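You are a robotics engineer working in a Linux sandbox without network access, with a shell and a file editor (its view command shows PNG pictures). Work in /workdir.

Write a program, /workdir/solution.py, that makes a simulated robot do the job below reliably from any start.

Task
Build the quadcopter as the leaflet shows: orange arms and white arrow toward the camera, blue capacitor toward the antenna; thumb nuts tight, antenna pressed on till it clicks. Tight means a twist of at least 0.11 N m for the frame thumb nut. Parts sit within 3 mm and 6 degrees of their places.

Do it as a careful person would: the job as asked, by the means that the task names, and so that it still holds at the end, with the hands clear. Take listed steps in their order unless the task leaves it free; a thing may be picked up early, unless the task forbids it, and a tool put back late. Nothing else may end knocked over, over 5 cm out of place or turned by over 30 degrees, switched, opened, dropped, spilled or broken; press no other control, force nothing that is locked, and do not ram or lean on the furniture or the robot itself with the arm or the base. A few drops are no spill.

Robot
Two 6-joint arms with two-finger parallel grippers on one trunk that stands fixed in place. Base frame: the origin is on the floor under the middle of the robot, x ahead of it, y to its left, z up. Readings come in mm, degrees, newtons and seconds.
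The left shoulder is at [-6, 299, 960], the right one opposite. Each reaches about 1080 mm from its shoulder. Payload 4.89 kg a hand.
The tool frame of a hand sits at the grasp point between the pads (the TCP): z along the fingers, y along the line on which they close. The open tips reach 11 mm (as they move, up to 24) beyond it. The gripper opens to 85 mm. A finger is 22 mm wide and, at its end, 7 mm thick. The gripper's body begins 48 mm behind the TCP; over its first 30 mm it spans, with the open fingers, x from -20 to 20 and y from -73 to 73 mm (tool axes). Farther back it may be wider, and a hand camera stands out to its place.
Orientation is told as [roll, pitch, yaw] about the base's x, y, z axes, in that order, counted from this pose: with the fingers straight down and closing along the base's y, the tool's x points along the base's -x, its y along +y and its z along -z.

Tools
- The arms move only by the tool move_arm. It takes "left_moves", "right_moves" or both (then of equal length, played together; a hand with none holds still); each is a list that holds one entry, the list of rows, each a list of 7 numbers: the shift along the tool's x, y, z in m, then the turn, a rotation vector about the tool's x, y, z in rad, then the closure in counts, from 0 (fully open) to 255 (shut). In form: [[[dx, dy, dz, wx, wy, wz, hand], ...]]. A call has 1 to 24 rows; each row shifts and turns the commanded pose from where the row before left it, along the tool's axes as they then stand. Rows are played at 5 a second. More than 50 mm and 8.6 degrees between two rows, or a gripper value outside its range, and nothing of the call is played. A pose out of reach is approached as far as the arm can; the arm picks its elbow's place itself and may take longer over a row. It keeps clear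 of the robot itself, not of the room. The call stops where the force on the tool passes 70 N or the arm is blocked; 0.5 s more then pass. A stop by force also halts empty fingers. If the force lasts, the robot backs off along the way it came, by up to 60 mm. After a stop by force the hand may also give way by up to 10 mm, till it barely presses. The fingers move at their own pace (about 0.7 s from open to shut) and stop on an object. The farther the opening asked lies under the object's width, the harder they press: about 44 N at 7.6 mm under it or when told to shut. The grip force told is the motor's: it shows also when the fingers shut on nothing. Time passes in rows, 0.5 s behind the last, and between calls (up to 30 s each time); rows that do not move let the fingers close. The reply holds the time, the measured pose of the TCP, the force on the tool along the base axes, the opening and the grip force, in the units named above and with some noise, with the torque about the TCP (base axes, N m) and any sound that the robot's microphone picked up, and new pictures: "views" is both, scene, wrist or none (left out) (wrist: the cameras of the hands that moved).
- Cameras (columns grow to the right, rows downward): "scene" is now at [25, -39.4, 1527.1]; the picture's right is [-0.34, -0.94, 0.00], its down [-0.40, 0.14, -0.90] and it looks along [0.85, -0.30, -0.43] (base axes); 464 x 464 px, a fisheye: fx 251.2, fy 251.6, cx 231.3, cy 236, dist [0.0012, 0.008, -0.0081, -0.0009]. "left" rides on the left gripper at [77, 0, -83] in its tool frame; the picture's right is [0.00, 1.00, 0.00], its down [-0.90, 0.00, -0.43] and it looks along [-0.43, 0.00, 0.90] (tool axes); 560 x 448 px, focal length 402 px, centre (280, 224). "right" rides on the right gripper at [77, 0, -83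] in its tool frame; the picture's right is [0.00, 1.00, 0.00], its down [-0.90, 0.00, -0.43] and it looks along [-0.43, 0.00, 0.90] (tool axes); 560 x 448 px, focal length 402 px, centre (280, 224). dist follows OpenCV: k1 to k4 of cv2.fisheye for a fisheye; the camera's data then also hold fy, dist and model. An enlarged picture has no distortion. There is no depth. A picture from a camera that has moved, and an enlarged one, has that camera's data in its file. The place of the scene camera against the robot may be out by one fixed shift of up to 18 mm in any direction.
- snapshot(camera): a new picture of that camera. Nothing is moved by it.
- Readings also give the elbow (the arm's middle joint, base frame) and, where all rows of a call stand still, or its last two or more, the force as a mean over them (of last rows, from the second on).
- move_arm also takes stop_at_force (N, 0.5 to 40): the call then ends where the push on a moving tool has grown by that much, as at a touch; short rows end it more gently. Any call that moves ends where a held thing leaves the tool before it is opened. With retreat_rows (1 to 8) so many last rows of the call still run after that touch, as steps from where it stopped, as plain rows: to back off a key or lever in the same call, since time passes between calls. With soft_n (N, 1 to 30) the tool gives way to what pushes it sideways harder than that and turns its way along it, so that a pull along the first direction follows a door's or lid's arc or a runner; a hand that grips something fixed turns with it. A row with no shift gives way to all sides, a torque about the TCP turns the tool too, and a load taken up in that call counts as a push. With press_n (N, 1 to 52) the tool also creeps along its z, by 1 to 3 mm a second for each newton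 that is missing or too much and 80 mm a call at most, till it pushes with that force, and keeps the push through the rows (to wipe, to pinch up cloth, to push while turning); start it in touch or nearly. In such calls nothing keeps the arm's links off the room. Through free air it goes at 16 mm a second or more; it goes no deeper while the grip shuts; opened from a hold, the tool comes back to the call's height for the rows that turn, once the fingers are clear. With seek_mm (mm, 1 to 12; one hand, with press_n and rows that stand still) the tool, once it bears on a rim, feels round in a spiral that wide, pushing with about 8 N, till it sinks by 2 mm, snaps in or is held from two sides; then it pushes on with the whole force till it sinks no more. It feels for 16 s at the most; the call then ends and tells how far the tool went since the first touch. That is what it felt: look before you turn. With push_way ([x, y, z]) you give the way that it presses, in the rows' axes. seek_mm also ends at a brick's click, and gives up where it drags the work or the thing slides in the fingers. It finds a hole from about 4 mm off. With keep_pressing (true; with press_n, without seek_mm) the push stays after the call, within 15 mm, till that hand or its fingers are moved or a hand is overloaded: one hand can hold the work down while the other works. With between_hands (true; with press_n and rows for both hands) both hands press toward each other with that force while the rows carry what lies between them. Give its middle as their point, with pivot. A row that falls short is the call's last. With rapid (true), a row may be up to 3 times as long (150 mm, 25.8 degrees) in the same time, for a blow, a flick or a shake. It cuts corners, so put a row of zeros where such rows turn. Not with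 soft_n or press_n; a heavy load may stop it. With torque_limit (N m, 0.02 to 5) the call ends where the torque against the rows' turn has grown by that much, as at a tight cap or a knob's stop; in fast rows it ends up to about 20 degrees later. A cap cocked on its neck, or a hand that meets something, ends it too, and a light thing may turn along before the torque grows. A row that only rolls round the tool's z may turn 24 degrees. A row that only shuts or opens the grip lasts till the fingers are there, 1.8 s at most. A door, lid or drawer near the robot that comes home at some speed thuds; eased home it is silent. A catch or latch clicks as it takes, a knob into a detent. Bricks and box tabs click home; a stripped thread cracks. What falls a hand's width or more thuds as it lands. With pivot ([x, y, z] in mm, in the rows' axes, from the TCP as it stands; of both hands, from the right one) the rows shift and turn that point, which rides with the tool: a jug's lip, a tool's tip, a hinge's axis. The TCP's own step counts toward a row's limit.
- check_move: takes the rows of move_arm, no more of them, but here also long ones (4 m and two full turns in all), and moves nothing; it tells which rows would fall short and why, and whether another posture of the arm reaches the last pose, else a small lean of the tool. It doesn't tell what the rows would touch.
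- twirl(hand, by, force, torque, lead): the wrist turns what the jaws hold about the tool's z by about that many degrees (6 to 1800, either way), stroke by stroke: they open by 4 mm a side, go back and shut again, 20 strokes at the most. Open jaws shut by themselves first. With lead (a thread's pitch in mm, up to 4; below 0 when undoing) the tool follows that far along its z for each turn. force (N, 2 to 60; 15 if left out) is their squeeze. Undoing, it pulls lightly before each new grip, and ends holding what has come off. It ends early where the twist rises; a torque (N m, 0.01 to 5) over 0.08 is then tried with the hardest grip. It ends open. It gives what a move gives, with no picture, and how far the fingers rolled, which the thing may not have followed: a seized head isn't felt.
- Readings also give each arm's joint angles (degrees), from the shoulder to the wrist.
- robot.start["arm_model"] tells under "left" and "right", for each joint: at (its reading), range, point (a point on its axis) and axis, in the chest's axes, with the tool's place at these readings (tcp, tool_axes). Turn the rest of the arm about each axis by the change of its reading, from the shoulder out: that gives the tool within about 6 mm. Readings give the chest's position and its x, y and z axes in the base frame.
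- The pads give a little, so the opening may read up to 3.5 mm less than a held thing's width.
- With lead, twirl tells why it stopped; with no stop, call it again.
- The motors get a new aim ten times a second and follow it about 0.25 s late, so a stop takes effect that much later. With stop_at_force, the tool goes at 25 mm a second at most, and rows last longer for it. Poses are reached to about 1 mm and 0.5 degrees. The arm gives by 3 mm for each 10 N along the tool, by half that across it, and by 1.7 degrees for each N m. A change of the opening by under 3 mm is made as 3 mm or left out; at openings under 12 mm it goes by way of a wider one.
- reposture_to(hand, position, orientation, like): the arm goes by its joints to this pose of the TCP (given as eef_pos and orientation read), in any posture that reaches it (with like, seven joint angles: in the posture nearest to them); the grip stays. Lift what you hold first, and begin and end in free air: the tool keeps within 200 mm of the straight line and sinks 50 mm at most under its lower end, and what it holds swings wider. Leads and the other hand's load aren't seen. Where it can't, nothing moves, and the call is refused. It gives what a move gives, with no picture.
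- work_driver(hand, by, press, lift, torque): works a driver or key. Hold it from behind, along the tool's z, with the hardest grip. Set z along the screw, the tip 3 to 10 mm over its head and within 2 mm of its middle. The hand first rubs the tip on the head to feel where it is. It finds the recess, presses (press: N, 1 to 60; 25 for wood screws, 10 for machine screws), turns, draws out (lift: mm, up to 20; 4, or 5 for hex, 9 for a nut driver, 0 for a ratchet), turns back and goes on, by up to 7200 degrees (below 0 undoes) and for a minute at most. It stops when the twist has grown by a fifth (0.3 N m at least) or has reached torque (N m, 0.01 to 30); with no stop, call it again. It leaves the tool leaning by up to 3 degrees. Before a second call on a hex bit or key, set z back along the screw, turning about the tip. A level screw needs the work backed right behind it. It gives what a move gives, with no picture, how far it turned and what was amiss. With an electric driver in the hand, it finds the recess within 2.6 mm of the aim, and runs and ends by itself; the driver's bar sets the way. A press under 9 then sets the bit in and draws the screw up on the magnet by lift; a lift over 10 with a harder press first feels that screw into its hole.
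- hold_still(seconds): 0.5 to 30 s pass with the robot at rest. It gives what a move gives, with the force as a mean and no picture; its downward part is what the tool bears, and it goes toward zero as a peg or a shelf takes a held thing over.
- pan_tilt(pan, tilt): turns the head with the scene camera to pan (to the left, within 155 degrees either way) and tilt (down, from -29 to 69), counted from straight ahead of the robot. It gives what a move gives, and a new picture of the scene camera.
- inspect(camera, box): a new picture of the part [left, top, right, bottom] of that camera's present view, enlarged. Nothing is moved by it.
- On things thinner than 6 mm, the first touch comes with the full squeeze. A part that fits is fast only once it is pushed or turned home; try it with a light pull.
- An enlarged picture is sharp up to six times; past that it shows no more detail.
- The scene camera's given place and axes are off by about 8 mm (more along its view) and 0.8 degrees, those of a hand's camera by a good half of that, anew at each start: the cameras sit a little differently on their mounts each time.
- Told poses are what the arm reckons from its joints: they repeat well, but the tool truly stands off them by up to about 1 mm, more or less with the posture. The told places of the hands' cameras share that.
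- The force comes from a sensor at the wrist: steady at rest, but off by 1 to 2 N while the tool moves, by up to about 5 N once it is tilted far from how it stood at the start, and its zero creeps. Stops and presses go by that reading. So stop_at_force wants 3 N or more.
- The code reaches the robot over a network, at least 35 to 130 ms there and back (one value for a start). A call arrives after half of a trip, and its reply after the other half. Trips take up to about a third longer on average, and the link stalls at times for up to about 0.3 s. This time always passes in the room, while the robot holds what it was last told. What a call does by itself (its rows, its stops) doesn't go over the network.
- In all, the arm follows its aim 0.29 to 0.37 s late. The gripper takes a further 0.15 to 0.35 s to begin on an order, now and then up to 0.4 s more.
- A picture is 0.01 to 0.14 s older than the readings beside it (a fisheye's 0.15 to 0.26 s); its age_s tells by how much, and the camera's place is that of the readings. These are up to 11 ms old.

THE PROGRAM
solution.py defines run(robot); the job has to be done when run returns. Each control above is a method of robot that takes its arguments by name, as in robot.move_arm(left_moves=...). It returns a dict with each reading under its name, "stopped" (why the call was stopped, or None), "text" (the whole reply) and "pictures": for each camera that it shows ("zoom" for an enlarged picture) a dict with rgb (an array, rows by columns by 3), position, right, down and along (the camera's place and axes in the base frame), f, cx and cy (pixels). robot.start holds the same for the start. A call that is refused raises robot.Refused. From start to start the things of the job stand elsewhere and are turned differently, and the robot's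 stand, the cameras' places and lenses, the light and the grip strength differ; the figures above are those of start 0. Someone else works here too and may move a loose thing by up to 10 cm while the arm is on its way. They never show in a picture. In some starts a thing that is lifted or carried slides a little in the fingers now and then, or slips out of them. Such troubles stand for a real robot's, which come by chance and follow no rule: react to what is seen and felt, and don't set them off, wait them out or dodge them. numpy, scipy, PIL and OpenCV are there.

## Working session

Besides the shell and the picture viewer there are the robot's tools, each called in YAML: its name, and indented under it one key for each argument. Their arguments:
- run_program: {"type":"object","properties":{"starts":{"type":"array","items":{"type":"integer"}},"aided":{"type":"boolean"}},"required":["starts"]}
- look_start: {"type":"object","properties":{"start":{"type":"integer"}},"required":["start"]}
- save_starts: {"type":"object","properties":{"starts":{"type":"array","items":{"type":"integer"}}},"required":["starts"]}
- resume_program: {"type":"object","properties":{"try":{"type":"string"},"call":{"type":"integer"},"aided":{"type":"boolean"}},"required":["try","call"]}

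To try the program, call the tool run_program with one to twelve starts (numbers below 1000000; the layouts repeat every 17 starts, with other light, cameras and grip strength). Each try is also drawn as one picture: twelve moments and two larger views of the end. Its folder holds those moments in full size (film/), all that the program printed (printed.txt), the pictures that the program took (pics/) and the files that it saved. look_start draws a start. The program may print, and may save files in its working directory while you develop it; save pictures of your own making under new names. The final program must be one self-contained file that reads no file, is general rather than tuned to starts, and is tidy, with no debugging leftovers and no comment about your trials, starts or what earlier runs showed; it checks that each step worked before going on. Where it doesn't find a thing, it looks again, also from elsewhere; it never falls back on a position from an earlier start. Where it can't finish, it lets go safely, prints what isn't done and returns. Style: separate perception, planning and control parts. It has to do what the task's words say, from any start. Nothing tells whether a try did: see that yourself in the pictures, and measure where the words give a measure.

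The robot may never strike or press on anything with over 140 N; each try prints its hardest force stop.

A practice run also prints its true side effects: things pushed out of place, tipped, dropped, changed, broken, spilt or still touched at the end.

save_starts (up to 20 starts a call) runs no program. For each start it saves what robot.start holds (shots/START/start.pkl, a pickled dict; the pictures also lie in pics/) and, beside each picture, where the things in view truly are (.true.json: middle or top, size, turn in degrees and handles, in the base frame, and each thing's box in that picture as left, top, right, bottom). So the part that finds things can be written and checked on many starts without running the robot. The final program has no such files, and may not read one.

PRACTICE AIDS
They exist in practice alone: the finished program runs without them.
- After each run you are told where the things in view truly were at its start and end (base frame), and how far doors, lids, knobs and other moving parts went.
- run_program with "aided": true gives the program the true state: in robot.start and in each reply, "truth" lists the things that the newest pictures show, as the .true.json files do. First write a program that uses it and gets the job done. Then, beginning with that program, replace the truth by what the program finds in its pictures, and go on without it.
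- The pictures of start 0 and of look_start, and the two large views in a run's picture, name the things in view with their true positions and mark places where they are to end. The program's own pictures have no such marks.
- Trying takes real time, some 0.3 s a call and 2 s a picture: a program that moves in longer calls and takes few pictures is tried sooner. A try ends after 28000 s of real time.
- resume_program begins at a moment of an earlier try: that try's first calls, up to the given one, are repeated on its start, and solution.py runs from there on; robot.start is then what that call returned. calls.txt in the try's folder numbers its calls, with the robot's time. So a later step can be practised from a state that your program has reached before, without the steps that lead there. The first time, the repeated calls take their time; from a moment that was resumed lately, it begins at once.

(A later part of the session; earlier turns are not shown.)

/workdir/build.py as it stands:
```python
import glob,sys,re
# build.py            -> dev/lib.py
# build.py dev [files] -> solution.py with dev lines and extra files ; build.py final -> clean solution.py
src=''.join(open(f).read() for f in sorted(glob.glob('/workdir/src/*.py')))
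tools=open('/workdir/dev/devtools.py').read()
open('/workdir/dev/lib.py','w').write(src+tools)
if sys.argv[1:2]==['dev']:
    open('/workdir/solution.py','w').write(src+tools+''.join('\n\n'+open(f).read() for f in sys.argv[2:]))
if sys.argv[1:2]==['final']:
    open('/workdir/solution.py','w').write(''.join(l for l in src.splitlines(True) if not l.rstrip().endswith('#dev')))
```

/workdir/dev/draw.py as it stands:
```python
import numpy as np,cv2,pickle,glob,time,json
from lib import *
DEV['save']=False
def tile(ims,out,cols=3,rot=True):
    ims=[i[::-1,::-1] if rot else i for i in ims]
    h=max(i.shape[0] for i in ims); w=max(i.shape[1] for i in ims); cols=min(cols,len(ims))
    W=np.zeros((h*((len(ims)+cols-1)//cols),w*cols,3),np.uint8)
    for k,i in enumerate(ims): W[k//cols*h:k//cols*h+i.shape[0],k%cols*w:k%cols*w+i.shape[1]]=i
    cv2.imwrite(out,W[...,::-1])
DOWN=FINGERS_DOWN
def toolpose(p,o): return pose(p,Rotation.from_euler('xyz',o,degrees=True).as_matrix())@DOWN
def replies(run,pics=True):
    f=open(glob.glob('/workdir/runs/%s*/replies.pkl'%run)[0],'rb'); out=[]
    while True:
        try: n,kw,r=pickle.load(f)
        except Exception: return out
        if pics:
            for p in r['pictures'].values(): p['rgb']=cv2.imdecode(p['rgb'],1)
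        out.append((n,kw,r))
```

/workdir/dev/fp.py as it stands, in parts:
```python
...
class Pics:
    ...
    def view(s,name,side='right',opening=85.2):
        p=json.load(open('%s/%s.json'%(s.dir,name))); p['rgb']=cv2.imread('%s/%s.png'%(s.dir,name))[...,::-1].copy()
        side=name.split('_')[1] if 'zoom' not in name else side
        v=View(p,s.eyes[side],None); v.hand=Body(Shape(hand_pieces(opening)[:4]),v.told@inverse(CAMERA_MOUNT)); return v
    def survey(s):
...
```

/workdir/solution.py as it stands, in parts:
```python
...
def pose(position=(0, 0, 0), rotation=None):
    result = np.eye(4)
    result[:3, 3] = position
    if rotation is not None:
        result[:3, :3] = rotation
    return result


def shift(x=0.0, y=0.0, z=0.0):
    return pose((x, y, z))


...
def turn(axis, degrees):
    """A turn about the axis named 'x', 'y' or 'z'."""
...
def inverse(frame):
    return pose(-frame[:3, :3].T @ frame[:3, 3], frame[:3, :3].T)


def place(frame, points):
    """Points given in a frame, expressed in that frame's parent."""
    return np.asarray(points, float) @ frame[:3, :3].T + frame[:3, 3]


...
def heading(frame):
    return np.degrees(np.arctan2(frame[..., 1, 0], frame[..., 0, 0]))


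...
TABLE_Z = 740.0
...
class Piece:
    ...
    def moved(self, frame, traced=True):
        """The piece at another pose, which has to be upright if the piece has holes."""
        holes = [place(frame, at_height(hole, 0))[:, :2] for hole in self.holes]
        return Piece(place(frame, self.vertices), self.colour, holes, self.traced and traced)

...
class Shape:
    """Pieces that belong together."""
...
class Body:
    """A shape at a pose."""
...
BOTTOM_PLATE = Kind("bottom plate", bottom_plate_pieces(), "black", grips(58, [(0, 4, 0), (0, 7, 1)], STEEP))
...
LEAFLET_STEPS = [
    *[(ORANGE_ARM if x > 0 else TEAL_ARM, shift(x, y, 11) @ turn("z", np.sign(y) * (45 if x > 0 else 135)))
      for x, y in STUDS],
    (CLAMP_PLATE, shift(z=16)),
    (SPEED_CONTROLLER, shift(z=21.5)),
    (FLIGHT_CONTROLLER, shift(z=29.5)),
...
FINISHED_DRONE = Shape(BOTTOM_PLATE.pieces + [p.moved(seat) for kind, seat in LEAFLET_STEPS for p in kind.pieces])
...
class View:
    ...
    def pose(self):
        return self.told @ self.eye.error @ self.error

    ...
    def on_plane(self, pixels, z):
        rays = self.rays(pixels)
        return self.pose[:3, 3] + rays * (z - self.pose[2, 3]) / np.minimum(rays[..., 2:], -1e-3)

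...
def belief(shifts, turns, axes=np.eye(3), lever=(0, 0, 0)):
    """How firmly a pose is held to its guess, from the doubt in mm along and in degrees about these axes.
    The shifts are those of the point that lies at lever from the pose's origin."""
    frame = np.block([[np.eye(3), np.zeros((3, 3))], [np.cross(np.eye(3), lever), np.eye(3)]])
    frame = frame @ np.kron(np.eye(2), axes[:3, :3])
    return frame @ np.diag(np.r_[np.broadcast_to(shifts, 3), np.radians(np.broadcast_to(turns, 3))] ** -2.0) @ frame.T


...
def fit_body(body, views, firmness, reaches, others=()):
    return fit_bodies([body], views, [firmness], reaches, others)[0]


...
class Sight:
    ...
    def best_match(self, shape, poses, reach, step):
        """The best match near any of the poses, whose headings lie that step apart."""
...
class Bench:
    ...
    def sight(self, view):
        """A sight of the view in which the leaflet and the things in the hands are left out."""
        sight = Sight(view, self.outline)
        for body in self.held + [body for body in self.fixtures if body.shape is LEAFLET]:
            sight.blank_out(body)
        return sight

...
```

View /workdir/pics/a.png

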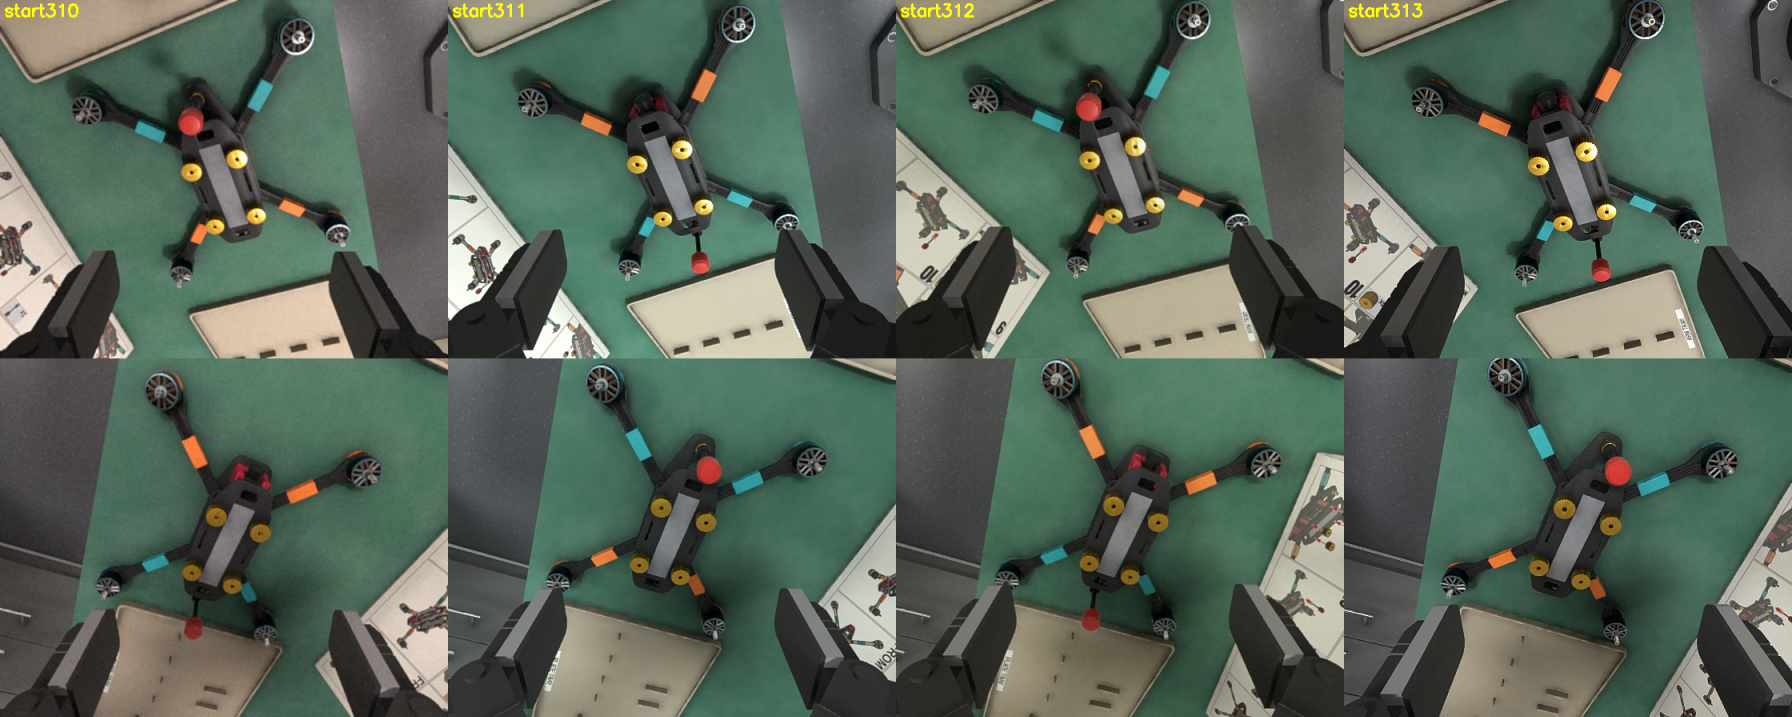

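```bash
cd /workdir; ls dev; cat dev/fp.py | head -60
```

```text
all17.py
ba0.py
begin.py
cal0.pkl
cal0b.pkl
cal0c.pkl
devtools.py
dimfit.py
dimfit2.py
draw.py
drops.py
ends.py
explore_lib.py
final_033.py
floor.py
fp.py
left0.pkl
lg.sh
lib.py
look.py
lying_0.pkl
lying_1.pkl
m.py
mon.sh
mont.py
nolimit.py
off.py
par.sh
right0.pkl
rl.py
rp.py
shades.pkl
st.py
state_in.py
sub.py
sv.py
t1.py
t10.py
t11.py
t12.py
t13.py
t14.py
t15.py
t16.py
t17.py
t18.py
t19.py
t2.py
t20.py
t21.py
t22.py
t23.py
t24.py
t25.py
t26.py
t27.py
t28.py
t29.py
t3.py
t30.py
t31.py
t32.py
t33.py
t34.py
t35.py
t36.py
t37.py
t38.py
t39.py
t4.py
t40.py
t41.py
t42.py
t43.py
t44.py
t45.py
t46.py
t5.py
t50.py
t51.py
t52.py
t53.py
t54.py
t55.py
t56.py
t57.py
t58.py
t6.py
t7.py
t8.py
t9.py
x1.py
x2.py
x3.py
x4.py
x5.py
x6.py
x7.py
x8.py
x_probe.py
# replay from the saved pictures of a final-build run
from draw import *
import os,lib
class Pics:
    def __init__(s,run):
        s.dir='/workdir/runs/%s/pics'%run; s.eyes={'left':Eye(),'right':Eye()}
        s.names=sorted((os.path.basename(f)[:-4] for f in glob.glob(s.dir+'/*.png')),key=lambda n:int(n.split('_')[0]))[3:]
        s.b=Bench()
    def view(s,name,side='right',opening=85.2):
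        p=json.load(open('%s/%s.json'%(s.dir,name))); p['rgb']=cv2.imread('%s/%s.png'%(s.dir,name))[...,::-1].copy()
        side=name.split('_')[1] if 'zoom' not in name else side
        v=View(p,s.eyes[side],None); v.hand=Body(Shape(hand_pieces(opening)[:4]),v.told@inverse(CAMERA_MOUNT)); return v
    def survey(s):
        b=s.b; views=[s.view(n) for n in s.names[:10]]
        for e in s.eyes.values(): e.gains=colour_gains([v.raw for v in views if v.eye is e])
        b.map_out(views); b.review(views,(*MOTOR_ARMS,BOTTOM_PLATE))
        plates,arms=b.of_kind(BOTTOM_PLATE),b.of_kind(*MOTOR_ARMS); middle=np.mean([p.centre for p in arms],axis=0)-(40,0,0)
        for part,names,side in((plates[0],s.names[10:18],'right'),(min(arms,key=lambda p:np.linalg.norm(p.centre-middle)),s.names[18:26],'left')):
            vs=[]
            for n in names: vs.append(s.view(n,side)); b.calibrate(part,vs)
        b.map_out(views); b.review(views); return views
```

```bash
cd /workdir; python3 build.py >/dev/null; cmp solution.py dev/final_033.py; cat > dev/t60.py <<'E'
from fp import *
import sys
for run in sys.argv[1:]:
    P=Pics(run); P.survey(); b=P.b; b.loose=[]
    names=[n for n in P.names if n.endswith('_right')][-2:]
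    views=[P.view(n) for n in names]
    core=Shape(BOTTOM_PLATE.pieces+[p.moved(s) for k,s in LEAFLET_STEPS[4:] for p in k.pieces])
    full=FINISHED_DRONE
    s=b.sight(views[0]); spot=views[0].on_plane(np.array([280,224.]),TABLE_Z+30)
    m=s.best_match(full,[shift(spot[0],spot[1],TABLE_Z)@turn('z',a) for a in range(0,360,10)],60,10)
    site=shift(*m.pose[:2,3],TABLE_Z)@turn('z',heading(m.pose))
    arms=[Body(k,site@st) for k,st in LEAFLET_STEPS[:4]]
    f=fit_body(Body(core,site),views,belief((4,4,.15),(.05,.05,4)),(6,3,1.5,0.8,0.5),arms); site=f.pose
    out=[]
    for k,st in LEAFLET_STEPS[:4]:
        g=site@st
        fa=fit_body(Body(k,g),views,belief((.3,.3,.3),(.3,.5,4),g,g[:3,:3]@np.array([-7.5,0,0])),(6,3,1.5,0.8,0.5),[Body(core,site)])
        rel=inverse(g)@fa.pose
        out.append('%5.1f deg %4.1f mm (%.2f)'%(heading(rel),np.linalg.norm(place(rel,k.centre)-k.centre),fa.support))
    print(run,'site %.1f %.1f %.1f sup %.2f |'%(*site[:2,3],heading(site),f.support),' | '.join(out),flush=True)
E
(python3 dev/t60.py 033_start306 033_start307 033_start308 033_start309 > /tmp/a1.txt 2>&1 &  python3 dev/t60.py 034_start310 034_start311 034_start312 034_start313 > /tmp/a2.txt 2>&1; wait); cat /tmp/a1.txt /tmp/a2.txt
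```

```text
#0    leaflet (1037.61 -245.19 740.00 y8.00 l0.00) 414.62
#0    tray (854.00 38.00 740.00 y0.00 l0.00) (853.19 37.69 740.09 y-0.61 l0.01) 0.68
#0    tray (858.00 -586.00 740.00 y0.00 l0.00) (856.62 -585.11 739.65 y-0.24 l0.24) 0.73
#0      measure orange motor arm free (885.38 49.56 753.15 y-90.90 l6.17) 0.65 rest (886.11 49.28 752.30 y-91.23 l1.41) 0.70 603.00
#0    new orange motor arm (889.31 49.49 745.92 y-93.00 l5.40) (886.11 49.28 752.30 y-91.23 l1.41) 0.70 603.00
#0      measure teal motor arm free (936.36 48.48 752.17 y-90.70 l4.24) 0.70 rest (936.48 48.58 752.29 y-91.40 l1.40) 0.69 663.00
#0    new teal motor arm (940.98 48.66 745.92 y-94.50 l5.40) (936.48 48.58 752.29 y-91.40 l1.40) 0.69 663.00
#0      measure teal motor arm free (836.06 49.19 751.67 y-90.17 l3.48) 0.62 rest (835.61 49.70 752.38 y-90.99 l1.31) 0.61 585.00
#0    new teal motor arm (839.63 50.84 745.92 y-93.00 l5.40) (835.61 49.70 752.38 y-90.99 l1.31) 0.61 585.00
#0      measure orange motor arm free (699.28 106.09 752.96 y54.26 l3.51) 0.48 rest (699.60 106.34 751.69 y54.44 l0.42) 0.45 255.00
#0    new orange motor arm (700.68 106.31 741.92 y55.50 l5.40) (699.60 106.34 751.69 y54.44 l0.42) 0.45 255.00
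#0      measure bottom plate free (902.34 -240.58 740.70 y99.99 l0.36) 0.71 rest (902.71 -240.56 740.11 y99.91 l0.04) 0.70 1182.00
#0    new bottom plate (902.43 -241.18 740.00 y100.50 l0.00) (902.71 -240.56 740.11 y99.91 l0.04) 0.70 1182.00
#0    calibrate 1 0.00 (902.34 -239.38 740.00 y99.58 l0.00) 0.94 [-0.08 0.25 -2.16 | 0.06 0.07 0.03]
#0    calibrate 2 2.55 (906.42 -239.73 739.99 y99.60 l0.03) 0.91 [-0.28 3.63 -0.33 | -0.02 0.09 0.01]
#0    calibrate 3 0.68 (907.03 -240.23 739.98 y99.63 l0.04) 0.91 [-0.84 4.13 -0.01 | -0.02 0.08 -0.01]
#0    calibrate 4 0.66 (907.34 -240.40 739.99 y99.65 l0.05) 0.90 [-1.10 4.26 0.06 | -0.03 0.07 -0.03]
#0    calibrate 5 0.65 (907.29 -240.37 739.99 y99.72 l0.06) 0.89 [-1.17 4.35 0.03 | -0.02 0.11 -0.10]
#0    calibrate 6 0.00 (907.33 -240.32 739.99 y99.68 l0.05) 0.90 [-1.18 4.33 0.05 | -0.04 0.11 -0.06]
#0    calibrate 7 0.00 (907.42 -240.31 739.99 y99.70 l0.04) 0.91 [-1.36 4.31 0.05 | -0.06 0.14 -0.06]
#0    calibrate 8 0.00 (907.41 -240.33 739.98 y99.72 l0.03) 0.91 [-1.45 4.30 0.09 | -0.05 0.16 -0.08]
#0    calibrate 1 0.00 (832.95 49.50 755.64 y-90.50 l0.35) 0.88 [0.07 0.37 -1.11 | 0.27 -0.01 -0.01]
#0    calibrate 2 0.66 (833.63 49.30 755.55 y-90.59 l0.31) 0.86 [-0.38 1.79 -0.63 | 0.50 0.06 0.04]
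#0    calibrate 3 1.50 (833.96 50.05 755.27 y-90.66 l0.16) 0.87 [0.58 1.51 -0.28 | 0.35 -0.01 0.04]
#0    calibrate 4 0.00 (833.76 49.76 754.70 y-90.63 l0.17) 0.86 [1.60 1.81 -0.14 | 0.51 -0.31 -0.11]
#0    calibrate 5 0.92 (833.70 49.81 754.99 y-90.57 l0.06) 0.85 [1.36 1.31 -0.28 | 0.34 -0.24 -0.14]
#0    calibrate 6 0.62 (833.57 49.76 754.84 y-90.32 l0.15) 0.87 [1.47 1.67 -0.29 | 0.42 -0.29 -0.41]
#0    calibrate 7 1.46 (833.68 49.52 754.85 y-90.41 l0.16) 0.88 [1.48 1.17 -0.28 | 0.34 -0.33 -0.33]
#0    calibrate 8 0.89 (833.67 49.56 754.98 y-90.49 l0.09) 0.88 [1.32 1.08 -0.32 | 0.33 -0.28 -0.22]
#0    leaflet (1041.98 -245.00 740.00 y8.50 l0.00) 415.44
#0    tray (856.00 38.00 740.00 y0.00 l0.00) (851.94 37.11 740.07 y-0.49 l0.03) 0.62
#0    tray (864.00 -586.00 740.00 y0.00 l0.00) (860.93 -585.68 740.27 y-0.08 l0.09) 0.80
#0      measure orange motor arm free (884.90 49.96 751.52 y-90.92 l5.69) 0.65 rest (884.47 49.12 753.43 y-90.93 l0.79) 0.63 528.00
#0    new orange motor arm (887.56 49.37 745.92 y-93.00 l5.40) (884.47 49.12 753.43 y-90.93 l0.79) 0.63 528.00
#0      measure teal motor arm free (937.05 47.56 748.82 y-92.43 l5.44) 0.66 rest (937.83 47.14 747.68 y-93.12 l4.37) 0.66 636.00
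#0    new teal motor arm (938.94 48.69 745.92 y-94.50 l5.40) (937.83 47.14 747.68 y-93.12 l4.37) 0.66 636.00
#0      measure teal motor arm free (834.54 50.10 753.00 y-90.88 l2.97) 0.62 rest (834.39 50.04 753.17 y-90.99 l0.97) 0.64 591.00
#0    new teal motor arm (836.97 50.62 745.92 y-91.50 l5.40) (834.39 50.04 753.17 y-90.99 l0.97) 0.64 591.00
#0      measure orange motor arm free (697.96 105.58 755.66 y54.15 l4.55) 0.48 rest (698.25 105.86 754.56 y54.31 l1.98) 0.45 255.00
#0    new orange motor arm (698.95 105.48 741.92 y55.50 l5.40) (698.25 105.86 754.56 y54.31 l1.98) 0.45 255.00
#0      measure bottom plate free (907.39 -240.78 740.94 y99.65 l0.57) 0.79 rest (907.53 -240.69 740.41 y99.87 l0.09) 0.76 1299.00
#0    new bottom plate (907.59 -241.26 740.00 y100.50 l0.00) (907.53 -240.69 740.41 y99.87 l0.09) 0.76 1299.00
#0      measure top plate free (866.23 -691.72 753.65 y178.06 l1.07) 0.59 rest (870.20 -692.70 743.99 y178.05 l0.01) 0.41 513.00
#0    new top plate (865.67 -691.32 752.80 y178.50 l0.00) (866.23 -691.72 753.65 y178.06 l1.07) 0.59 900.00
#0      measure clamp plate free (780.15 -703.58 758.23 y33.06 l4.83) 0.73 rest (782.98 -704.95 743.89 y35.17 l0.00) 0.28 219.00
#0    new clamp plate (780.56 -704.84 752.80 y33.00 l0.00) (780.15 -703.58 758.23 y33.06 l4.83) 0.73 582.00
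#0      measure speed controller free (885.10 -495.87 745.42 y-90.03 l1.73) 0.76 rest (885.40 -495.77 744.48 y-89.53 l0.04) 0.76 669.00
#0    new speed controller (886.51 -494.82 744.00 y-88.50 l0.00) (885.40 -495.77 744.48 y-89.53 l0.04) 0.76 669.00
#0      measure flight controller free (943.33 -494.09 744.61 y-90.20 l2.15) 0.64 rest (943.53 -493.82 744.15 y-89.84 l0.04) 0.62 651.00
#0    new flight controller (943.38 -494.52 744.00 y-91.50 l0.00) (943.53 -493.82 744.15 y-89.84 l0.04) 0.62 651.00
#0      measure nose camera free (811.63 129.81 744.35 y-89.96 l3.69) 0.60 rest (810.41 129.40 743.93 y-89.75 l0.01) 0.55 318.00
#0    new nose camera (810.39 129.60 744.00 y-88.50 l0.00) (810.41 129.40 743.93 y-89.75 l0.01) 0.55 318.00
#0      measure antenna free (897.90 129.18 741.20 y-6.51 l0.29) 0.64 rest (896.57 128.98 743.80 y-5.22 l0.04) 0.52 186.00
#0    new antenna (895.08 130.39 744.00 y0.00 l0.00) (896.57 128.98 743.80 y-5.22 l0.04) 0.52 186.00
#0      measure thumb nut free (790.97 -476.02 744.79 y0.17 l2.10) 0.91 rest (791.02 -475.79 744.27 y-0.36 l0.01) 0.91 249.00
#0    new thumb nut (791.25 -476.62 744.02 y0.00 l0.00) (791.02 -475.79 744.27 y-0.36 l0.01) 0.91 249.00
#0      measure thumb nut free (896.73 -589.03 744.40 y1.46 l0.34) 0.96 rest (896.89 -589.04 744.12 y3.26 l0.00) 0.95 234.00
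#0    new thumb nut (897.25 -589.10 744.02 y0.00 l0.00) (896.89 -589.04 744.12 y3.26 l0.00) 0.95 234.00
#0      measure thumb nut free (985.46 -580.27 740.66 y-2.87 l2.97) 0.79 rest (985.28 -580.22 740.09 y-3.09 l0.00) 0.79 93.00
#0    new thumb nut (985.39 -580.49 740.02 y0.00 l0.00) (985.28 -580.22 740.09 y-3.09 l0.00) 0.79 93.00
#0      measure standoff free (859.73 -617.04 744.22 y1.87 l0.24) 0.97 rest (859.80 -617.02 744.02 y3.55 l0.00) 0.97 99.00
#0    new standoff (859.93 -617.51 744.00 y0.00 l0.00) (859.80 -617.02 744.02 y3.55 l0.00) 0.97 99.00
#0      measure thumb nut free (1038.67 -539.19 740.51 y-1.26 l2.71) 0.95 rest (1038.54 -539.08 740.07 y-1.86 l0.00) 0.94 102.00
#0    new thumb nut (1039.68 -538.39 740.02 y0.00 l0.00) (1038.54 -539.08 740.07 y-1.86 l0.00) 0.94 102.00
#0      measure standoff free (761.58 -510.83 744.28 y0.68 l1.08) 0.87 rest (761.37 -510.83 744.03 y1.22 l0.02) 0.94 132.00
#0    new standoff (761.12 -509.23 744.00 y0.00 l0.00) (761.37 -510.83 744.03 y1.22 l0.02) 0.94 132.00
#0      measure standoff free (801.89 -575.93 743.93 y0.62 l0.10) 1.00 rest (801.91 -575.92 743.98 y1.42 l0.00) 0.95 120.00
#0    new standoff (801.96 -575.66 744.00 y0.00 l0.00) (801.91 -575.92 743.98 y1.42 l0.00) 0.95 120.00
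#0      measure standoff free (736.77 -605.25 740.52 y-0.33 l0.56) 0.95 rest (736.83 -605.20 740.04 y-1.25 l0.01) 0.90 54.00
#0    new standoff (736.91 -604.81 740.00 y0.00 l0.00) (736.83 -605.20 740.04 y-1.25 l0.01) 0.90 54.00
033_start306 site 842.7 -300.6 88.9 sup 0.89 |   0.6 deg  0.8 mm (0.81) |   1.8 deg  1.8 mm (0.82) |   0.7 deg  0.8 mm (0.77) |   0.2 deg  0.3 mm (0.78)
#0    leaflet (1090.68 -197.01 740.00 y-1.50 l0.00) 411.11
#0    tray (910.00 28.00 740.00 y3.00 l0.00) (906.53 25.78 739.97 y2.71 l0.14) 0.50
#0    tray (920.00 -588.00 740.00 y0.00 l0.00) (915.15 -587.63 740.22 y-0.06 l0.06) 0.74
#0      measure orange motor arm free (935.53 40.26 757.29 y-87.84 l4.56) 0.58 rest (935.74 40.55 757.21 y-86.59 l1.15) 0.51 522.00
#0    new orange motor arm (944.15 37.95 745.92 y-91.50 l5.40) (935.74 40.55 757.21 y-86.59 l1.15) 0.51 522.00
#0      measure orange motor arm free (837.52 35.64 754.78 y-87.37 l0.57) 0.48 rest (836.44 36.04 757.23 y-86.89 l1.22) 0.49 483.00
#0    new orange motor arm (842.11 33.81 745.92 y-90.00 l5.40) (836.44 36.04 757.23 y-86.89 l1.22) 0.49 483.00
#0      measure teal motor arm free (886.44 38.32 756.83 y-87.25 l0.60) 0.55 rest (886.17 38.29 757.34 y-86.86 l1.23) 0.52 453.00
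#0    new teal motor arm (893.63 35.95 745.92 y-91.50 l5.40) (886.17 38.29 757.34 y-86.86 l1.23) 0.52 453.00
#0      measure teal motor arm free (985.31 43.39 757.00 y-87.34 l0.25) 0.51 rest (985.20 42.98 756.29 y-86.84 l0.60) 0.48 309.00
#0    new teal motor arm (985.04 42.24 755.00 y-87.00 l0.00) (985.20 42.98 756.29 y-86.84 l0.60) 0.48 309.00
#0      measure bottom plate free (923.94 -282.57 741.76 y168.91 l0.34) 0.73 rest (924.09 -282.43 740.96 y168.96 l0.09) 0.69 1014.00
#0    new bottom plate (924.50 -282.50 740.00 y169.50 l0.00) (924.09 -282.43 740.96 y168.96 l0.09) 0.69 1014.00
#0    calibrate 1 0.00 (922.92 -281.20 740.00 y168.86 l0.01) 0.94 [-0.08 -0.01 0.92 | 0.23 0.14 0.07]
#0    calibrate 2 0.64 (921.58 -281.01 740.00 y168.83 l0.01) 0.93 [0.12 -1.35 0.44 | 0.20 0.13 0.08]
#0    calibrate 3 0.00 (921.60 -281.20 740.00 y168.84 l0.06) 0.92 [0.17 -1.44 0.54 | 0.18 0.07 0.06]
#0    calibrate 4 0.61 (921.48 -281.53 740.00 y168.83 l0.06) 0.90 [-0.04 -1.69 0.39 | 0.16 0.06 0.05]
#0    calibrate 5 0.66 (921.47 -281.56 740.00 y168.93 l0.08) 0.90 [-0.21 -1.65 0.39 | 0.16 0.11 -0.03]
#0    calibrate 6 0.87 (921.42 -281.68 740.00 y169.25 l0.14) 0.91 [-0.45 -1.59 0.33 | 0.20 0.18 -0.36]
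#0    calibrate 7 0.00 (921.29 -281.74 740.00 y169.08 l0.19) 0.92 [0.13 -1.71 0.22 | 0.20 0.05 -0.22]
#0    calibrate 8 0.00 (921.31 -281.79 739.99 y169.02 l0.22) 0.92 [0.28 -1.82 0.20 | 0.17 -0.00 -0.18]
#0    calibrate 1 0.00 (885.65 38.36 755.21 y-87.44 l0.12) 0.96 [0.01 0.42 -1.40 | 0.39 -0.02 -0.06]
#0    calibrate 2 2.92 (890.27 40.27 755.19 y-87.38 l0.11) 0.91 [1.51 3.42 1.17 | 0.19 0.12 -0.08]
#0    calibrate 3 0.67 (890.04 40.70 755.13 y-87.35 l0.09) 0.87 [1.94 3.03 1.04 | 0.11 0.12 -0.11]
#0    calibrate 4 0.64 (889.93 40.58 754.99 y-87.33 l0.08) 0.87 [1.97 2.72 1.03 | 0.06 0.11 -0.18]
#0    calibrate 5 0.00 (889.88 40.63 754.99 y-87.29 l0.10) 0.88 [1.99 2.67 1.07 | 0.04 0.11 -0.23]
#0    calibrate 6 0.00 (889.68 40.66 754.83 y-87.11 l0.17) 0.89 [2.05 2.93 1.15 | 0.11 0.12 -0.43]
#0    calibrate 7 0.71 (889.65 40.53 754.78 y-87.08 l0.20) 0.87 [2.12 2.73 1.17 | 0.09 0.08 -0.47]
#0    calibrate 8 0.62 (889.68 40.55 754.89 y-87.06 l0.18) 0.88 [2.03 2.58 1.17 | 0.04 0.10 -0.45]
#0    leaflet (1088.93 -195.06 740.00 y-3.50 l0.00) 414.64
#0    tray (912.00 30.00 740.00 y3.00 l0.00) (908.13 29.80 740.21 y2.94 l0.09) 0.70
#0    tray (916.00 -588.00 740.00 y0.00 l0.00) (912.07 -587.40 739.95 y0.01 l0.05) 0.74
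#0      measure orange motor arm free (939.58 43.11 754.64 y-86.96 l5.16) 0.78 rest (939.87 43.03 754.49 y-87.11 l0.18) 0.82 804.00
#0    new orange motor arm (944.89 42.45 745.92 y-90.00 l5.40) (939.87 43.03 754.49 y-87.11 l0.18) 0.82 804.00
#0      measure orange motor arm free (840.05 37.74 754.36 y-86.78 l2.12) 0.80 rest (839.98 37.69 754.33 y-87.04 l0.24) 0.80 735.00
#0    new orange motor arm (844.27 37.49 745.92 y-90.00 l5.40) (839.98 37.69 754.33 y-87.04 l0.24) 0.80 735.00
#0      measure teal motor arm free (890.27 40.34 753.89 y-87.07 l0.95) 0.80 rest (890.21 40.36 753.91 y-87.27 l0.51) 0.80 711.00
#0    new teal motor arm (894.52 40.06 745.92 y-90.00 l5.40) (890.21 40.36 753.91 y-87.27 l0.51) 0.80 711.00
#0      measure teal motor arm free (989.84 45.28 754.28 y-87.00 l1.52) 0.77 rest (989.92 45.28 754.26 y-87.14 l0.33) 0.78 480.00
#0    new teal motor arm (989.42 45.30 755.00 y-87.00 l0.00) (989.92 45.28 754.26 y-87.14 l0.33) 0.78 480.00
#0      measure bottom plate free (921.53 -282.12 739.73 y168.96 l0.63) 0.81 rest (921.39 -282.02 739.83 y169.00 l0.26) 0.81 1164.00
#0    new bottom plate (920.62 -283.00 740.00 y169.50 l0.00) (921.39 -282.02 739.83 y169.00 l0.26) 0.81 1164.00
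#0      measure top plate free (916.50 -690.14 754.20 y-0.03 l0.46) 0.55 rest (919.42 -690.45 743.81 y1.15 l0.03) 0.36 342.00
#0    new top plate (916.85 -691.76 752.80 y-1.50 l0.00) (916.50 -690.14 754.20 y-0.03 l0.46) 0.55 669.00
#0      measure clamp plate free (913.80 -711.02 755.47 y39.46 l2.19) 0.66 rest (912.93 -710.80 743.80 y41.54 l0.00) 0.22 42.00
#0    new clamp plate (917.27 -711.36 748.80 y40.50 l0.00) (913.80 -711.02 755.47 y39.46 l2.19) 0.66 234.00
#0      measure speed controller free (936.22 -497.23 744.15 y-90.22 l2.10) 0.60 rest (936.25 -497.00 744.08 y-89.49 l0.03) 0.56 522.00
#0    new speed controller (935.56 -497.30 744.00 y-90.00 l0.00) (936.25 -497.00 744.08 y-89.49 l0.03) 0.56 522.00
#0      measure flight controller free (994.64 -494.85 744.14 y-90.94 l2.84) 0.52 rest (994.50 -494.77 744.11 y-90.86 l0.02) 0.52 294.00
#0    new flight controller (994.14 -495.64 744.00 y-91.50 l0.00) (994.50 -494.77 744.11 y-90.86 l0.02) 0.52 294.00
#0      measure nose camera free (837.88 91.26 743.79 y144.26 l0.33) 0.89 rest (837.94 91.24 743.91 y144.27 l0.02) 0.89 510.00
#0    new nose camera (837.90 91.73 744.00 y142.50 l0.00) (837.94 91.24 743.91 y144.27 l0.02) 0.89 510.00
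#0      measure thumb nut free (841.99 -477.51 743.32 y1.23 l2.30) 0.83 rest (841.73 -477.09 743.91 y2.70 l0.00) 0.86 216.00
#0    new thumb nut (842.92 -477.06 744.02 y0.00 l0.00) (841.73 -477.09 743.91 y2.70 l0.00) 0.86 216.00
#0      measure antenna free (947.57 123.94 744.12 y-1.73 l0.21) 0.97 rest (947.54 123.87 744.03 y-1.03 l0.04) 0.97 264.00
#0    new antenna (948.03 123.28 744.00 y0.00 l0.00) (947.54 123.87 744.03 y-1.03 l0.04) 0.97 264.00
#0      measure thumb nut free (934.42 -620.85 744.07 y1.88 l1.88) 0.98 rest (934.65 -621.03 743.96 y-0.03 l0.00) 0.97 189.00
#0    new thumb nut (934.17 -620.82 744.02 y0.00 l0.00) (934.65 -621.03 743.96 y-0.03 l0.00) 0.97 189.00
#0      measure thumb nut free (899.03 -561.46 743.27 y-0.79 l2.49) 0.91 rest (898.59 -560.98 743.87 y-1.14 l0.00) 0.93 228.00
#0    new thumb nut (898.80 -560.79 744.02 y0.00 l0.00) (898.59 -560.98 743.87 y-1.14 l0.00) 0.93 228.00
#0      measure standoff free (826.83 -678.89 744.37 y-0.66 l0.67) 1.00 rest (826.92 -679.13 744.03 y-2.46 l0.01) 1.00 123.00
#0    new standoff (827.98 -680.24 744.00 y0.00 l0.00) (826.92 -679.13 744.03 y-2.46 l0.01) 1.00 123.00
#0      measure standoff free (784.66 -708.84 740.61 y-0.60 l1.09) 0.97 rest (784.87 -709.20 740.04 y-0.79 l0.01) 0.94 87.00
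#0    new standoff (786.34 -710.50 740.00 y0.00 l0.00) (784.87 -709.20 740.04 y-0.79 l0.01) 0.94 87.00
#0      measure standoff free (817.81 -439.90 741.47 y1.26 l2.05) 0.89 rest (817.90 -440.82 740.08 y4.80 l0.01) 0.89 171.00
< truncated lines 137-468 >
...53 y106.89 l0.09) 0.86 1782.00
#0      measure top plate free (817.08 -588.81 753.58 y-0.08 l0.73) 0.62 rest (817.52 -587.34 744.25 y-0.04 l0.04) 0.28 603.00
#0    new top plate (816.64 -589.11 752.80 y1.50 l0.00) (817.08 -588.81 753.58 y-0.08 l0.73) 0.62 1497.00
#0      measure clamp plate free (705.47 -605.44 749.51 y139.55 l0.48) 0.55 rest (705.91 -605.95 744.31 y139.55 l0.02) 0.29 237.00
#0    new clamp plate (705.77 -603.96 752.80 y139.50 l0.00) (705.47 -605.44 749.51 y139.55 l0.48) 0.55 477.00
#0      measure speed controller free (835.87 -395.71 744.01 y-89.82 l1.44) 0.76 rest (835.77 -395.65 744.05 y-89.61 l0.03) 0.75 708.00
#0    new speed controller (835.76 -396.02 744.00 y-90.00 l0.00) (835.77 -395.65 744.05 y-89.61 l0.03) 0.75 708.00
#0      measure flight controller free (727.49 -401.51 744.73 y-109.84 l1.18) 0.80 rest (727.56 -401.46 744.23 y-109.73 l0.02) 0.81 639.00
#0    new flight controller (727.77 -401.13 744.00 y-111.00 l0.00) (727.56 -401.46 744.23 y-109.73 l0.02) 0.81 639.00
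#0      measure nose camera free (985.21 231.44 738.90 y-28.74 l1.27) 0.84 rest (984.86 231.38 739.79 y-28.86 l0.01) 0.87 297.00
#0    new nose camera (985.32 230.68 740.00 y-27.00 l0.00) (984.86 231.38 739.79 y-28.86 l0.01) 0.87 297.00
#0      measure thumb nut free (911.66 -470.69 743.97 y0.76 l1.12) 0.90 rest (911.60 -470.50 743.99 y0.41 l0.00) 0.90 222.00
#0    new thumb nut (911.40 -470.36 744.02 y0.00 l0.00) (911.60 -470.50 743.99 y0.41 l0.00) 0.90 222.00
#0      measure antenna free (855.02 227.21 743.69 y1.89 l0.04) 0.93 rest (854.93 227.12 743.93 y4.22 l0.02) 0.93 198.00
#0    new antenna (855.20 227.35 744.00 y0.00 l0.00) (854.93 227.12 743.93 y4.22 l0.02) 0.93 198.00
#0      measure thumb nut free (865.56 -520.90 743.97 y-1.42 l0.42) 0.95 rest (865.59 -520.83 744.01 y-3.30 l0.00) 0.95 207.00
#0    new thumb nut (866.37 -520.24 744.02 y0.00 l0.00) (865.59 -520.83 744.01 y-3.30 l0.00) 0.95 207.00
#0      measure standoff free (660.48 -452.26 747.04 y176.01 l96.03) 0.81 rest (660.60 -452.85 745.59 y-8.22 l90.00) 0.77 108.00
#0    new standoff (660.66 -453.78 745.50 y12.00 l90.00) (660.60 -452.85 745.59 y-8.22 l90.00) 0.77 108.00
#0      measure thumb nut free (817.55 -525.75 744.15 y0.97 l0.30) 0.94 rest (817.53 -525.74 744.07 y1.73 l0.00) 0.94 228.00
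#0    new thumb nut (817.97 -525.48 744.02 y0.00 l0.00) (817.53 -525.74 744.07 y1.73 l0.00) 0.94 228.00
#0      measure thumb nut free (904.50 -335.02 740.09 y0.34 l3.13) 0.88 rest (904.07 -334.81 740.03 y1.57 l0.01) 0.87 201.00
#0    new thumb nut (905.03 -336.54 740.02 y0.00 l0.00) (904.07 -334.81 740.03 y1.57 l0.01) 0.87 201.00
#0      measure standoff free (900.61 -435.69 743.95 y-1.25 l0.44) 0.98 rest (900.68 -435.76 743.97 y-2.57 l0.02) 0.98 147.00
#0    new standoff (901.09 -435.19 744.00 y0.00 l0.00) (900.68 -435.76 743.97 y-2.57 l0.02) 0.98 147.00
#0      measure standoff free (759.64 -510.92 744.21 y1.32 l0.19) 1.00 rest (759.63 -510.91 744.05 y4.04 l0.00) 1.00 147.00
#0    new standoff (759.57 -509.76 744.00 y0.00 l0.00) (759.63 -510.91 744.05 y4.04 l0.00) 1.00 147.00
#0      measure standoff free (795.66 -362.02 744.25 y2.11 l1.08) 1.00 rest (795.61 -361.65 744.04 y5.03 l0.02) 1.00 120.00
#0    new standoff (795.86 -361.80 744.00 y0.00 l0.00) (795.61 -361.65 744.04 y5.03 l0.02) 1.00 120.00
034_start312 site 790.3 -188.8 87.9 sup 0.90 |   1.2 deg  1.4 mm (0.77) |   1.0 deg  1.1 mm (0.85) |   1.1 deg  1.2 mm (0.78) |   1.7 deg  1.6 mm (0.71)
#0    leaflet (951.34 -258.96 740.00 y7.00 l0.00) 409.48
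#0    tray (774.00 138.00 740.00 y3.00 l0.00) (770.80 135.49 740.04 y3.28 l0.04) 0.34
#0    tray (762.00 -480.00 740.00 y0.00 l0.00) (759.34 -478.28 740.30 y-0.04 l0.11) 0.73
#0      measure teal motor arm free (748.83 140.94 750.02 y-86.20 l4.75) 0.30 rest (748.88 140.76 748.91 y-86.31 l3.79) 0.29 270.00
#0    new teal motor arm (750.59 140.10 755.00 y-87.00 l0.00) (748.88 140.76 748.91 y-86.31 l3.79) 0.29 270.00
#0      measure orange motor arm free (799.93 152.88 751.41 y-85.60 l3.12) 0.35 rest (800.01 153.35 751.00 y-86.14 l2.14) 0.31 291.00
#0    new orange motor arm (799.50 149.88 755.00 y-87.00 l0.00) (800.01 153.35 751.00 y-86.14 l2.14) 0.31 291.00
#0      measure teal motor arm free (854.39 153.59 745.03 y-88.20 l4.57) 0.33 rest (854.83 153.50 743.93 y-88.83 l6.45) 0.35 279.00
#0    new teal motor arm (850.42 152.84 755.00 y-85.50 l0.00) (854.83 153.50 743.93 y-88.83 l6.45) 0.35 279.00
#0      measure orange motor arm free (705.85 139.36 745.36 y-87.49 l11.78) 0.66 rest (705.51 139.50 745.35 y-87.04 l5.72) 0.61 291.00
#0    new orange motor arm (705.96 136.70 745.92 y-87.00 l5.40) (705.51 139.50 745.35 y-87.04 l5.72) 0.61 291.00
#0      measure bottom plate free (785.61 -186.80 744.80 y-151.51 l0.33) 0.62 rest (786.32 -186.42 741.10 y-151.35 l0.07) 0.49 909.00
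#0    new bottom plate (787.77 -184.07 740.00 y-151.50 l0.00) (786.32 -186.42 741.10 y-151.35 l0.07) 0.49 909.00
#0    calibrate 1 0.00 (788.41 -187.40 740.00 y-151.42 l0.01) 0.92 [0.05 -0.52 3.54 | -0.25 -0.04 -0.02]
#0    calibrate 2 2.37 (786.56 -191.26 740.01 y-151.56 l0.03) 0.88 [-3.54 -2.14 2.91 | -0.27 -0.15 0.09]
#0    calibrate 3 0.70 (786.88 -191.81 740.02 y-151.50 l0.09) 0.88 [-3.90 -2.01 3.19 | -0.27 -0.21 -0.03]
#0    calibrate 4 0.00 (786.87 -191.91 740.02 y-151.48 l0.14) 0.88 [-4.25 -1.80 3.29 | -0.18 -0.14 -0.04]
#0    calibrate 5 0.67 (786.83 -191.86 740.03 y-151.50 l0.12) 0.87 [-4.15 -1.76 3.26 | -0.19 -0.17 -0.01]
#0    calibrate 6 0.00 (786.87 -191.88 740.03 y-151.46 l0.11) 0.89 [-4.24 -1.74 3.19 | -0.21 -0.15 -0.05]
#0    calibrate 7 0.67 (786.91 -191.93 740.03 y-151.43 l0.11) 0.91 [-4.34 -1.77 3.21 | -0.21 -0.13 -0.08]
#0    calibrate 8 0.66 (786.88 -191.98 740.02 y-151.45 l0.11) 0.91 [-4.33 -1.85 3.18 | -0.21 -0.15 -0.06]
#0    calibrate 1 0.00 (751.26 144.23 757.04 y-86.23 l1.11) 0.86 [-0.01 -0.57 9.16 | 0.24 -0.03 -0.01]
#0    calibrate 2 3.75 (758.60 143.77 756.97 y-86.40 l1.08) 0.82 [0.27 6.22 12.09 | 0.32 -0.14 0.07]
#0    calibrate 3 1.39 (760.07 143.71 756.74 y-86.49 l0.95) 0.81 [0.05 7.35 12.64 | 0.27 -0.16 0.11]
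#0    calibrate 4 0.64 (759.78 143.35 755.73 y-86.45 l0.40) 0.81 [1.97 7.86 12.49 | 0.53 -0.72 -0.19]
#0    calibrate 5 0.65 (760.16 143.30 755.30 y-86.78 l0.16) 0.86 [1.53 6.87 13.95 | 0.26 -0.64 0.06]
#0    calibrate 6 0.00 (760.22 143.14 755.02 y-86.57 l0.04) 0.88 [1.43 7.05 14.42 | 0.30 -0.65 -0.19]
#0    calibrate 7 1.44 (760.30 142.92 754.76 y-86.45 l0.16) 0.89 [1.11 6.65 14.84 | 0.22 -0.63 -0.34]
#0    calibrate 8 0.88 (760.33 142.93 754.91 y-86.53 l0.08) 0.89 [0.93 6.46 14.88 | 0.18 -0.58 -0.22]
#0    leaflet (950.53 -262.33 740.00 y7.00 l0.00) 414.87
#0    tray (780.00 132.00 740.00 y3.00 l0.00) (778.29 132.18 740.44 y2.85 l0.19) 0.64
#0    tray (762.00 -484.00 740.00 y0.00 l0.00) (759.36 -484.12 740.09 y-0.09 l0.03) 0.83
#0      measure teal motor arm free (759.85 142.22 751.84 y-86.67 l2.43) 0.49 rest (760.08 142.36 753.80 y-86.55 l0.60) 0.49 462.00
#0    new teal motor arm (761.89 141.07 755.00 y-87.00 l0.00) (760.08 142.36 753.80 y-86.55 l0.60) 0.49 462.00
#0      measure orange motor arm free (810.43 145.44 752.91 y-86.54 l3.92) 0.49 rest (810.17 145.52 751.42 y-86.89 l1.94) 0.50 492.00
#0    new orange motor arm (811.27 144.29 745.92 y-87.00 l5.40) (810.17 145.52 751.42 y-86.89 l1.94) 0.50 492.00
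#0      measure teal motor arm free (862.73 148.10 746.33 y-87.32 l2.45) 0.55 rest (861.03 148.08 753.95 y-86.77 l0.48) 0.48 435.00
#0    new teal motor arm (862.38 147.81 745.92 y-88.50 l5.40) (861.03 148.08 753.95 y-86.77 l0.48) 0.48 435.00
#0      measure orange motor arm free (711.22 140.31 753.84 y-86.87 l2.41) 0.56 rest (710.96 140.39 755.34 y-86.54 l0.17) 0.58 288.00
#0    new orange motor arm (712.37 137.57 745.92 y-87.00 l5.40) (710.96 140.39 755.34 y-86.54 l0.17) 0.58 288.00
#0      measure bottom plate free (786.73 -191.82 741.04 y-151.69 l0.37) 0.73 rest (786.65 -191.80 740.58 y-151.64 l0.11) 0.72 1293.00
#0    new bottom plate (786.52 -191.76 740.00 y-151.50 l0.00) (786.65 -191.80 740.58 y-151.64 l0.11) 0.72 1293.00
#0      measure top plate free (764.38 -587.34 755.23 y179.99 l3.69) 0.58 rest (766.13 -585.34 744.22 y179.44 l0.05) 0.39 777.00
#0    new top plate (765.80 -588.14 752.80 y178.50 l0.00) (764.38 -587.34 755.23 y179.99 l3.69) 0.58 1257.00
#0      measure clamp plate free (643.61 -488.91 750.09 y89.70 l16.94) 0.79 rest (643.34 -489.99 739.90 y87.95 l0.02) 0.28 147.00
#0    new clamp plate (645.35 -489.20 748.80 y90.00 l0.00) (643.61 -488.91 750.09 y89.70 l16.94) 0.79 549.00
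#0      measure speed controller free (783.76 -394.38 744.84 y-89.89 l1.70) 0.78 rest (783.79 -394.30 744.39 y-89.80 l0.06) 0.75 849.00
#0    new speed controller (783.96 -394.90 744.00 y-90.00 l0.00) (783.79 -394.30 744.39 y-89.80 l0.06) 0.75 849.00
#0      measure flight controller free (841.70 -392.28 744.54 y-89.94 l0.37) 0.86 rest (841.80 -392.30 744.23 y-89.87 l0.01) 0.84 768.00
#0    new flight controller (842.27 -392.72 744.00 y-88.50 l0.00) (841.80 -392.30 744.23 y-89.87 l0.01) 0.84 768.00
#0      measure nose camera free (719.30 243.05 742.25 y-34.57 l1.82) 0.59 rest (718.59 241.79 744.00 y-33.34 l0.01) 0.54 147.00
#0    new nose camera (718.21 242.34 744.00 y-33.00 l0.00) (718.59 241.79 744.00 y-33.34 l0.01) 0.54 147.00
#0      measure thumb nut free (701.89 -422.08 744.42 y-1.30 l2.13) 0.97 rest (701.58 -421.93 744.20 y-2.67 l0.00) 0.95 174.00
#0    new thumb nut (701.28 -421.32 744.02 y0.00 l0.00) (701.58 -421.93 744.20 y-2.67 l0.00) 0.95 174.00
#0      measure thumb nut free (895.42 -424.39 740.03 y-1.81 l2.41) 0.88 rest (895.14 -424.06 740.03 y-2.85 l0.00) 0.86 210.00
#0    new thumb nut (894.94 -423.58 740.02 y0.00 l0.00) (895.14 -424.06 740.03 y-2.85 l0.00) 0.86 210.00
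#0      measure thumb nut free (901.82 -503.88 739.74 y-0.61 l0.94) 0.90 rest (901.60 -503.78 739.88 y-0.42 l0.00) 0.89 270.00
#0    new thumb nut (902.13 -504.19 740.02 y0.00 l0.00) (901.60 -503.78 739.88 y-0.42 l0.00) 0.89 270.00
#0      measure antenna free (818.66 227.54 742.98 y0.28 l1.75) 0.75 rest (817.81 226.83 744.03 y2.12 l0.03) 0.72 99.00
#0    new antenna (817.74 227.03 744.00 y0.00 l0.00) (817.81 226.83 744.03 y2.12 l0.03) 0.72 99.00
#0      measure standoff free (734.41 -404.93 744.49 y1.17 l0.80) 0.97 rest (734.59 -404.95 744.08 y2.01 l0.01) 0.97 90.00
#0    new standoff (734.52 -403.79 744.00 y0.00 l0.00) (734.59 -404.95 744.08 y2.01 l0.01) 0.97 90.00
#0      measure thumb nut free (713.23 -356.16 745.16 y-0.79 l1.89) 0.89 rest (713.52 -356.05 744.14 y-0.01 l0.00) 0.82 93.00
#0    new thumb nut (714.11 -354.91 744.02 y0.00 l0.00) (713.52 -356.05 744.14 y-0.01 l0.00) 0.82 93.00
#0      measure standoff free (802.67 -515.13 744.04 y-0.30 l0.12) 0.95 rest (802.64 -515.10 744.01 y-0.78 l0.00) 0.93 117.00
#0    new standoff (803.43 -514.08 744.00 y0.00 l0.00) (802.64 -515.10 744.01 y-0.78 l0.00) 0.93 117.00
#0      measure standoff free (879.66 -565.18 740.34 y2.26 l0.55) 0.95 rest (879.87 -565.16 740.05 y2.66 l0.01) 0.93 114.00
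#0    new standoff (880.40 -566.02 740.00 y0.00 l0.00) (879.87 -565.16 740.05 y2.66 l0.01) 0.93 114.00
#0      measure standoff free (640.00 -596.37 740.61 y1.82 l0.38) 0.90 rest (639.99 -596.37 740.06 y1.71 l0.00) 0.90 57.00
#0    new standoff (641.07 -596.74 740.00 y0.00 l0.00) (639.99 -596.37 740.06 y1.71 l0.00) 0.90 57.00
034_start313 site 741.7 -188.3 -91.8 sup 0.89 |   0.9 deg  0.8 mm (0.74) |   1.8 deg  1.6 mm (0.70) |   1.4 deg  1.9 mm (0.69) |   1.6 deg  2.0 mm (0.84)
```

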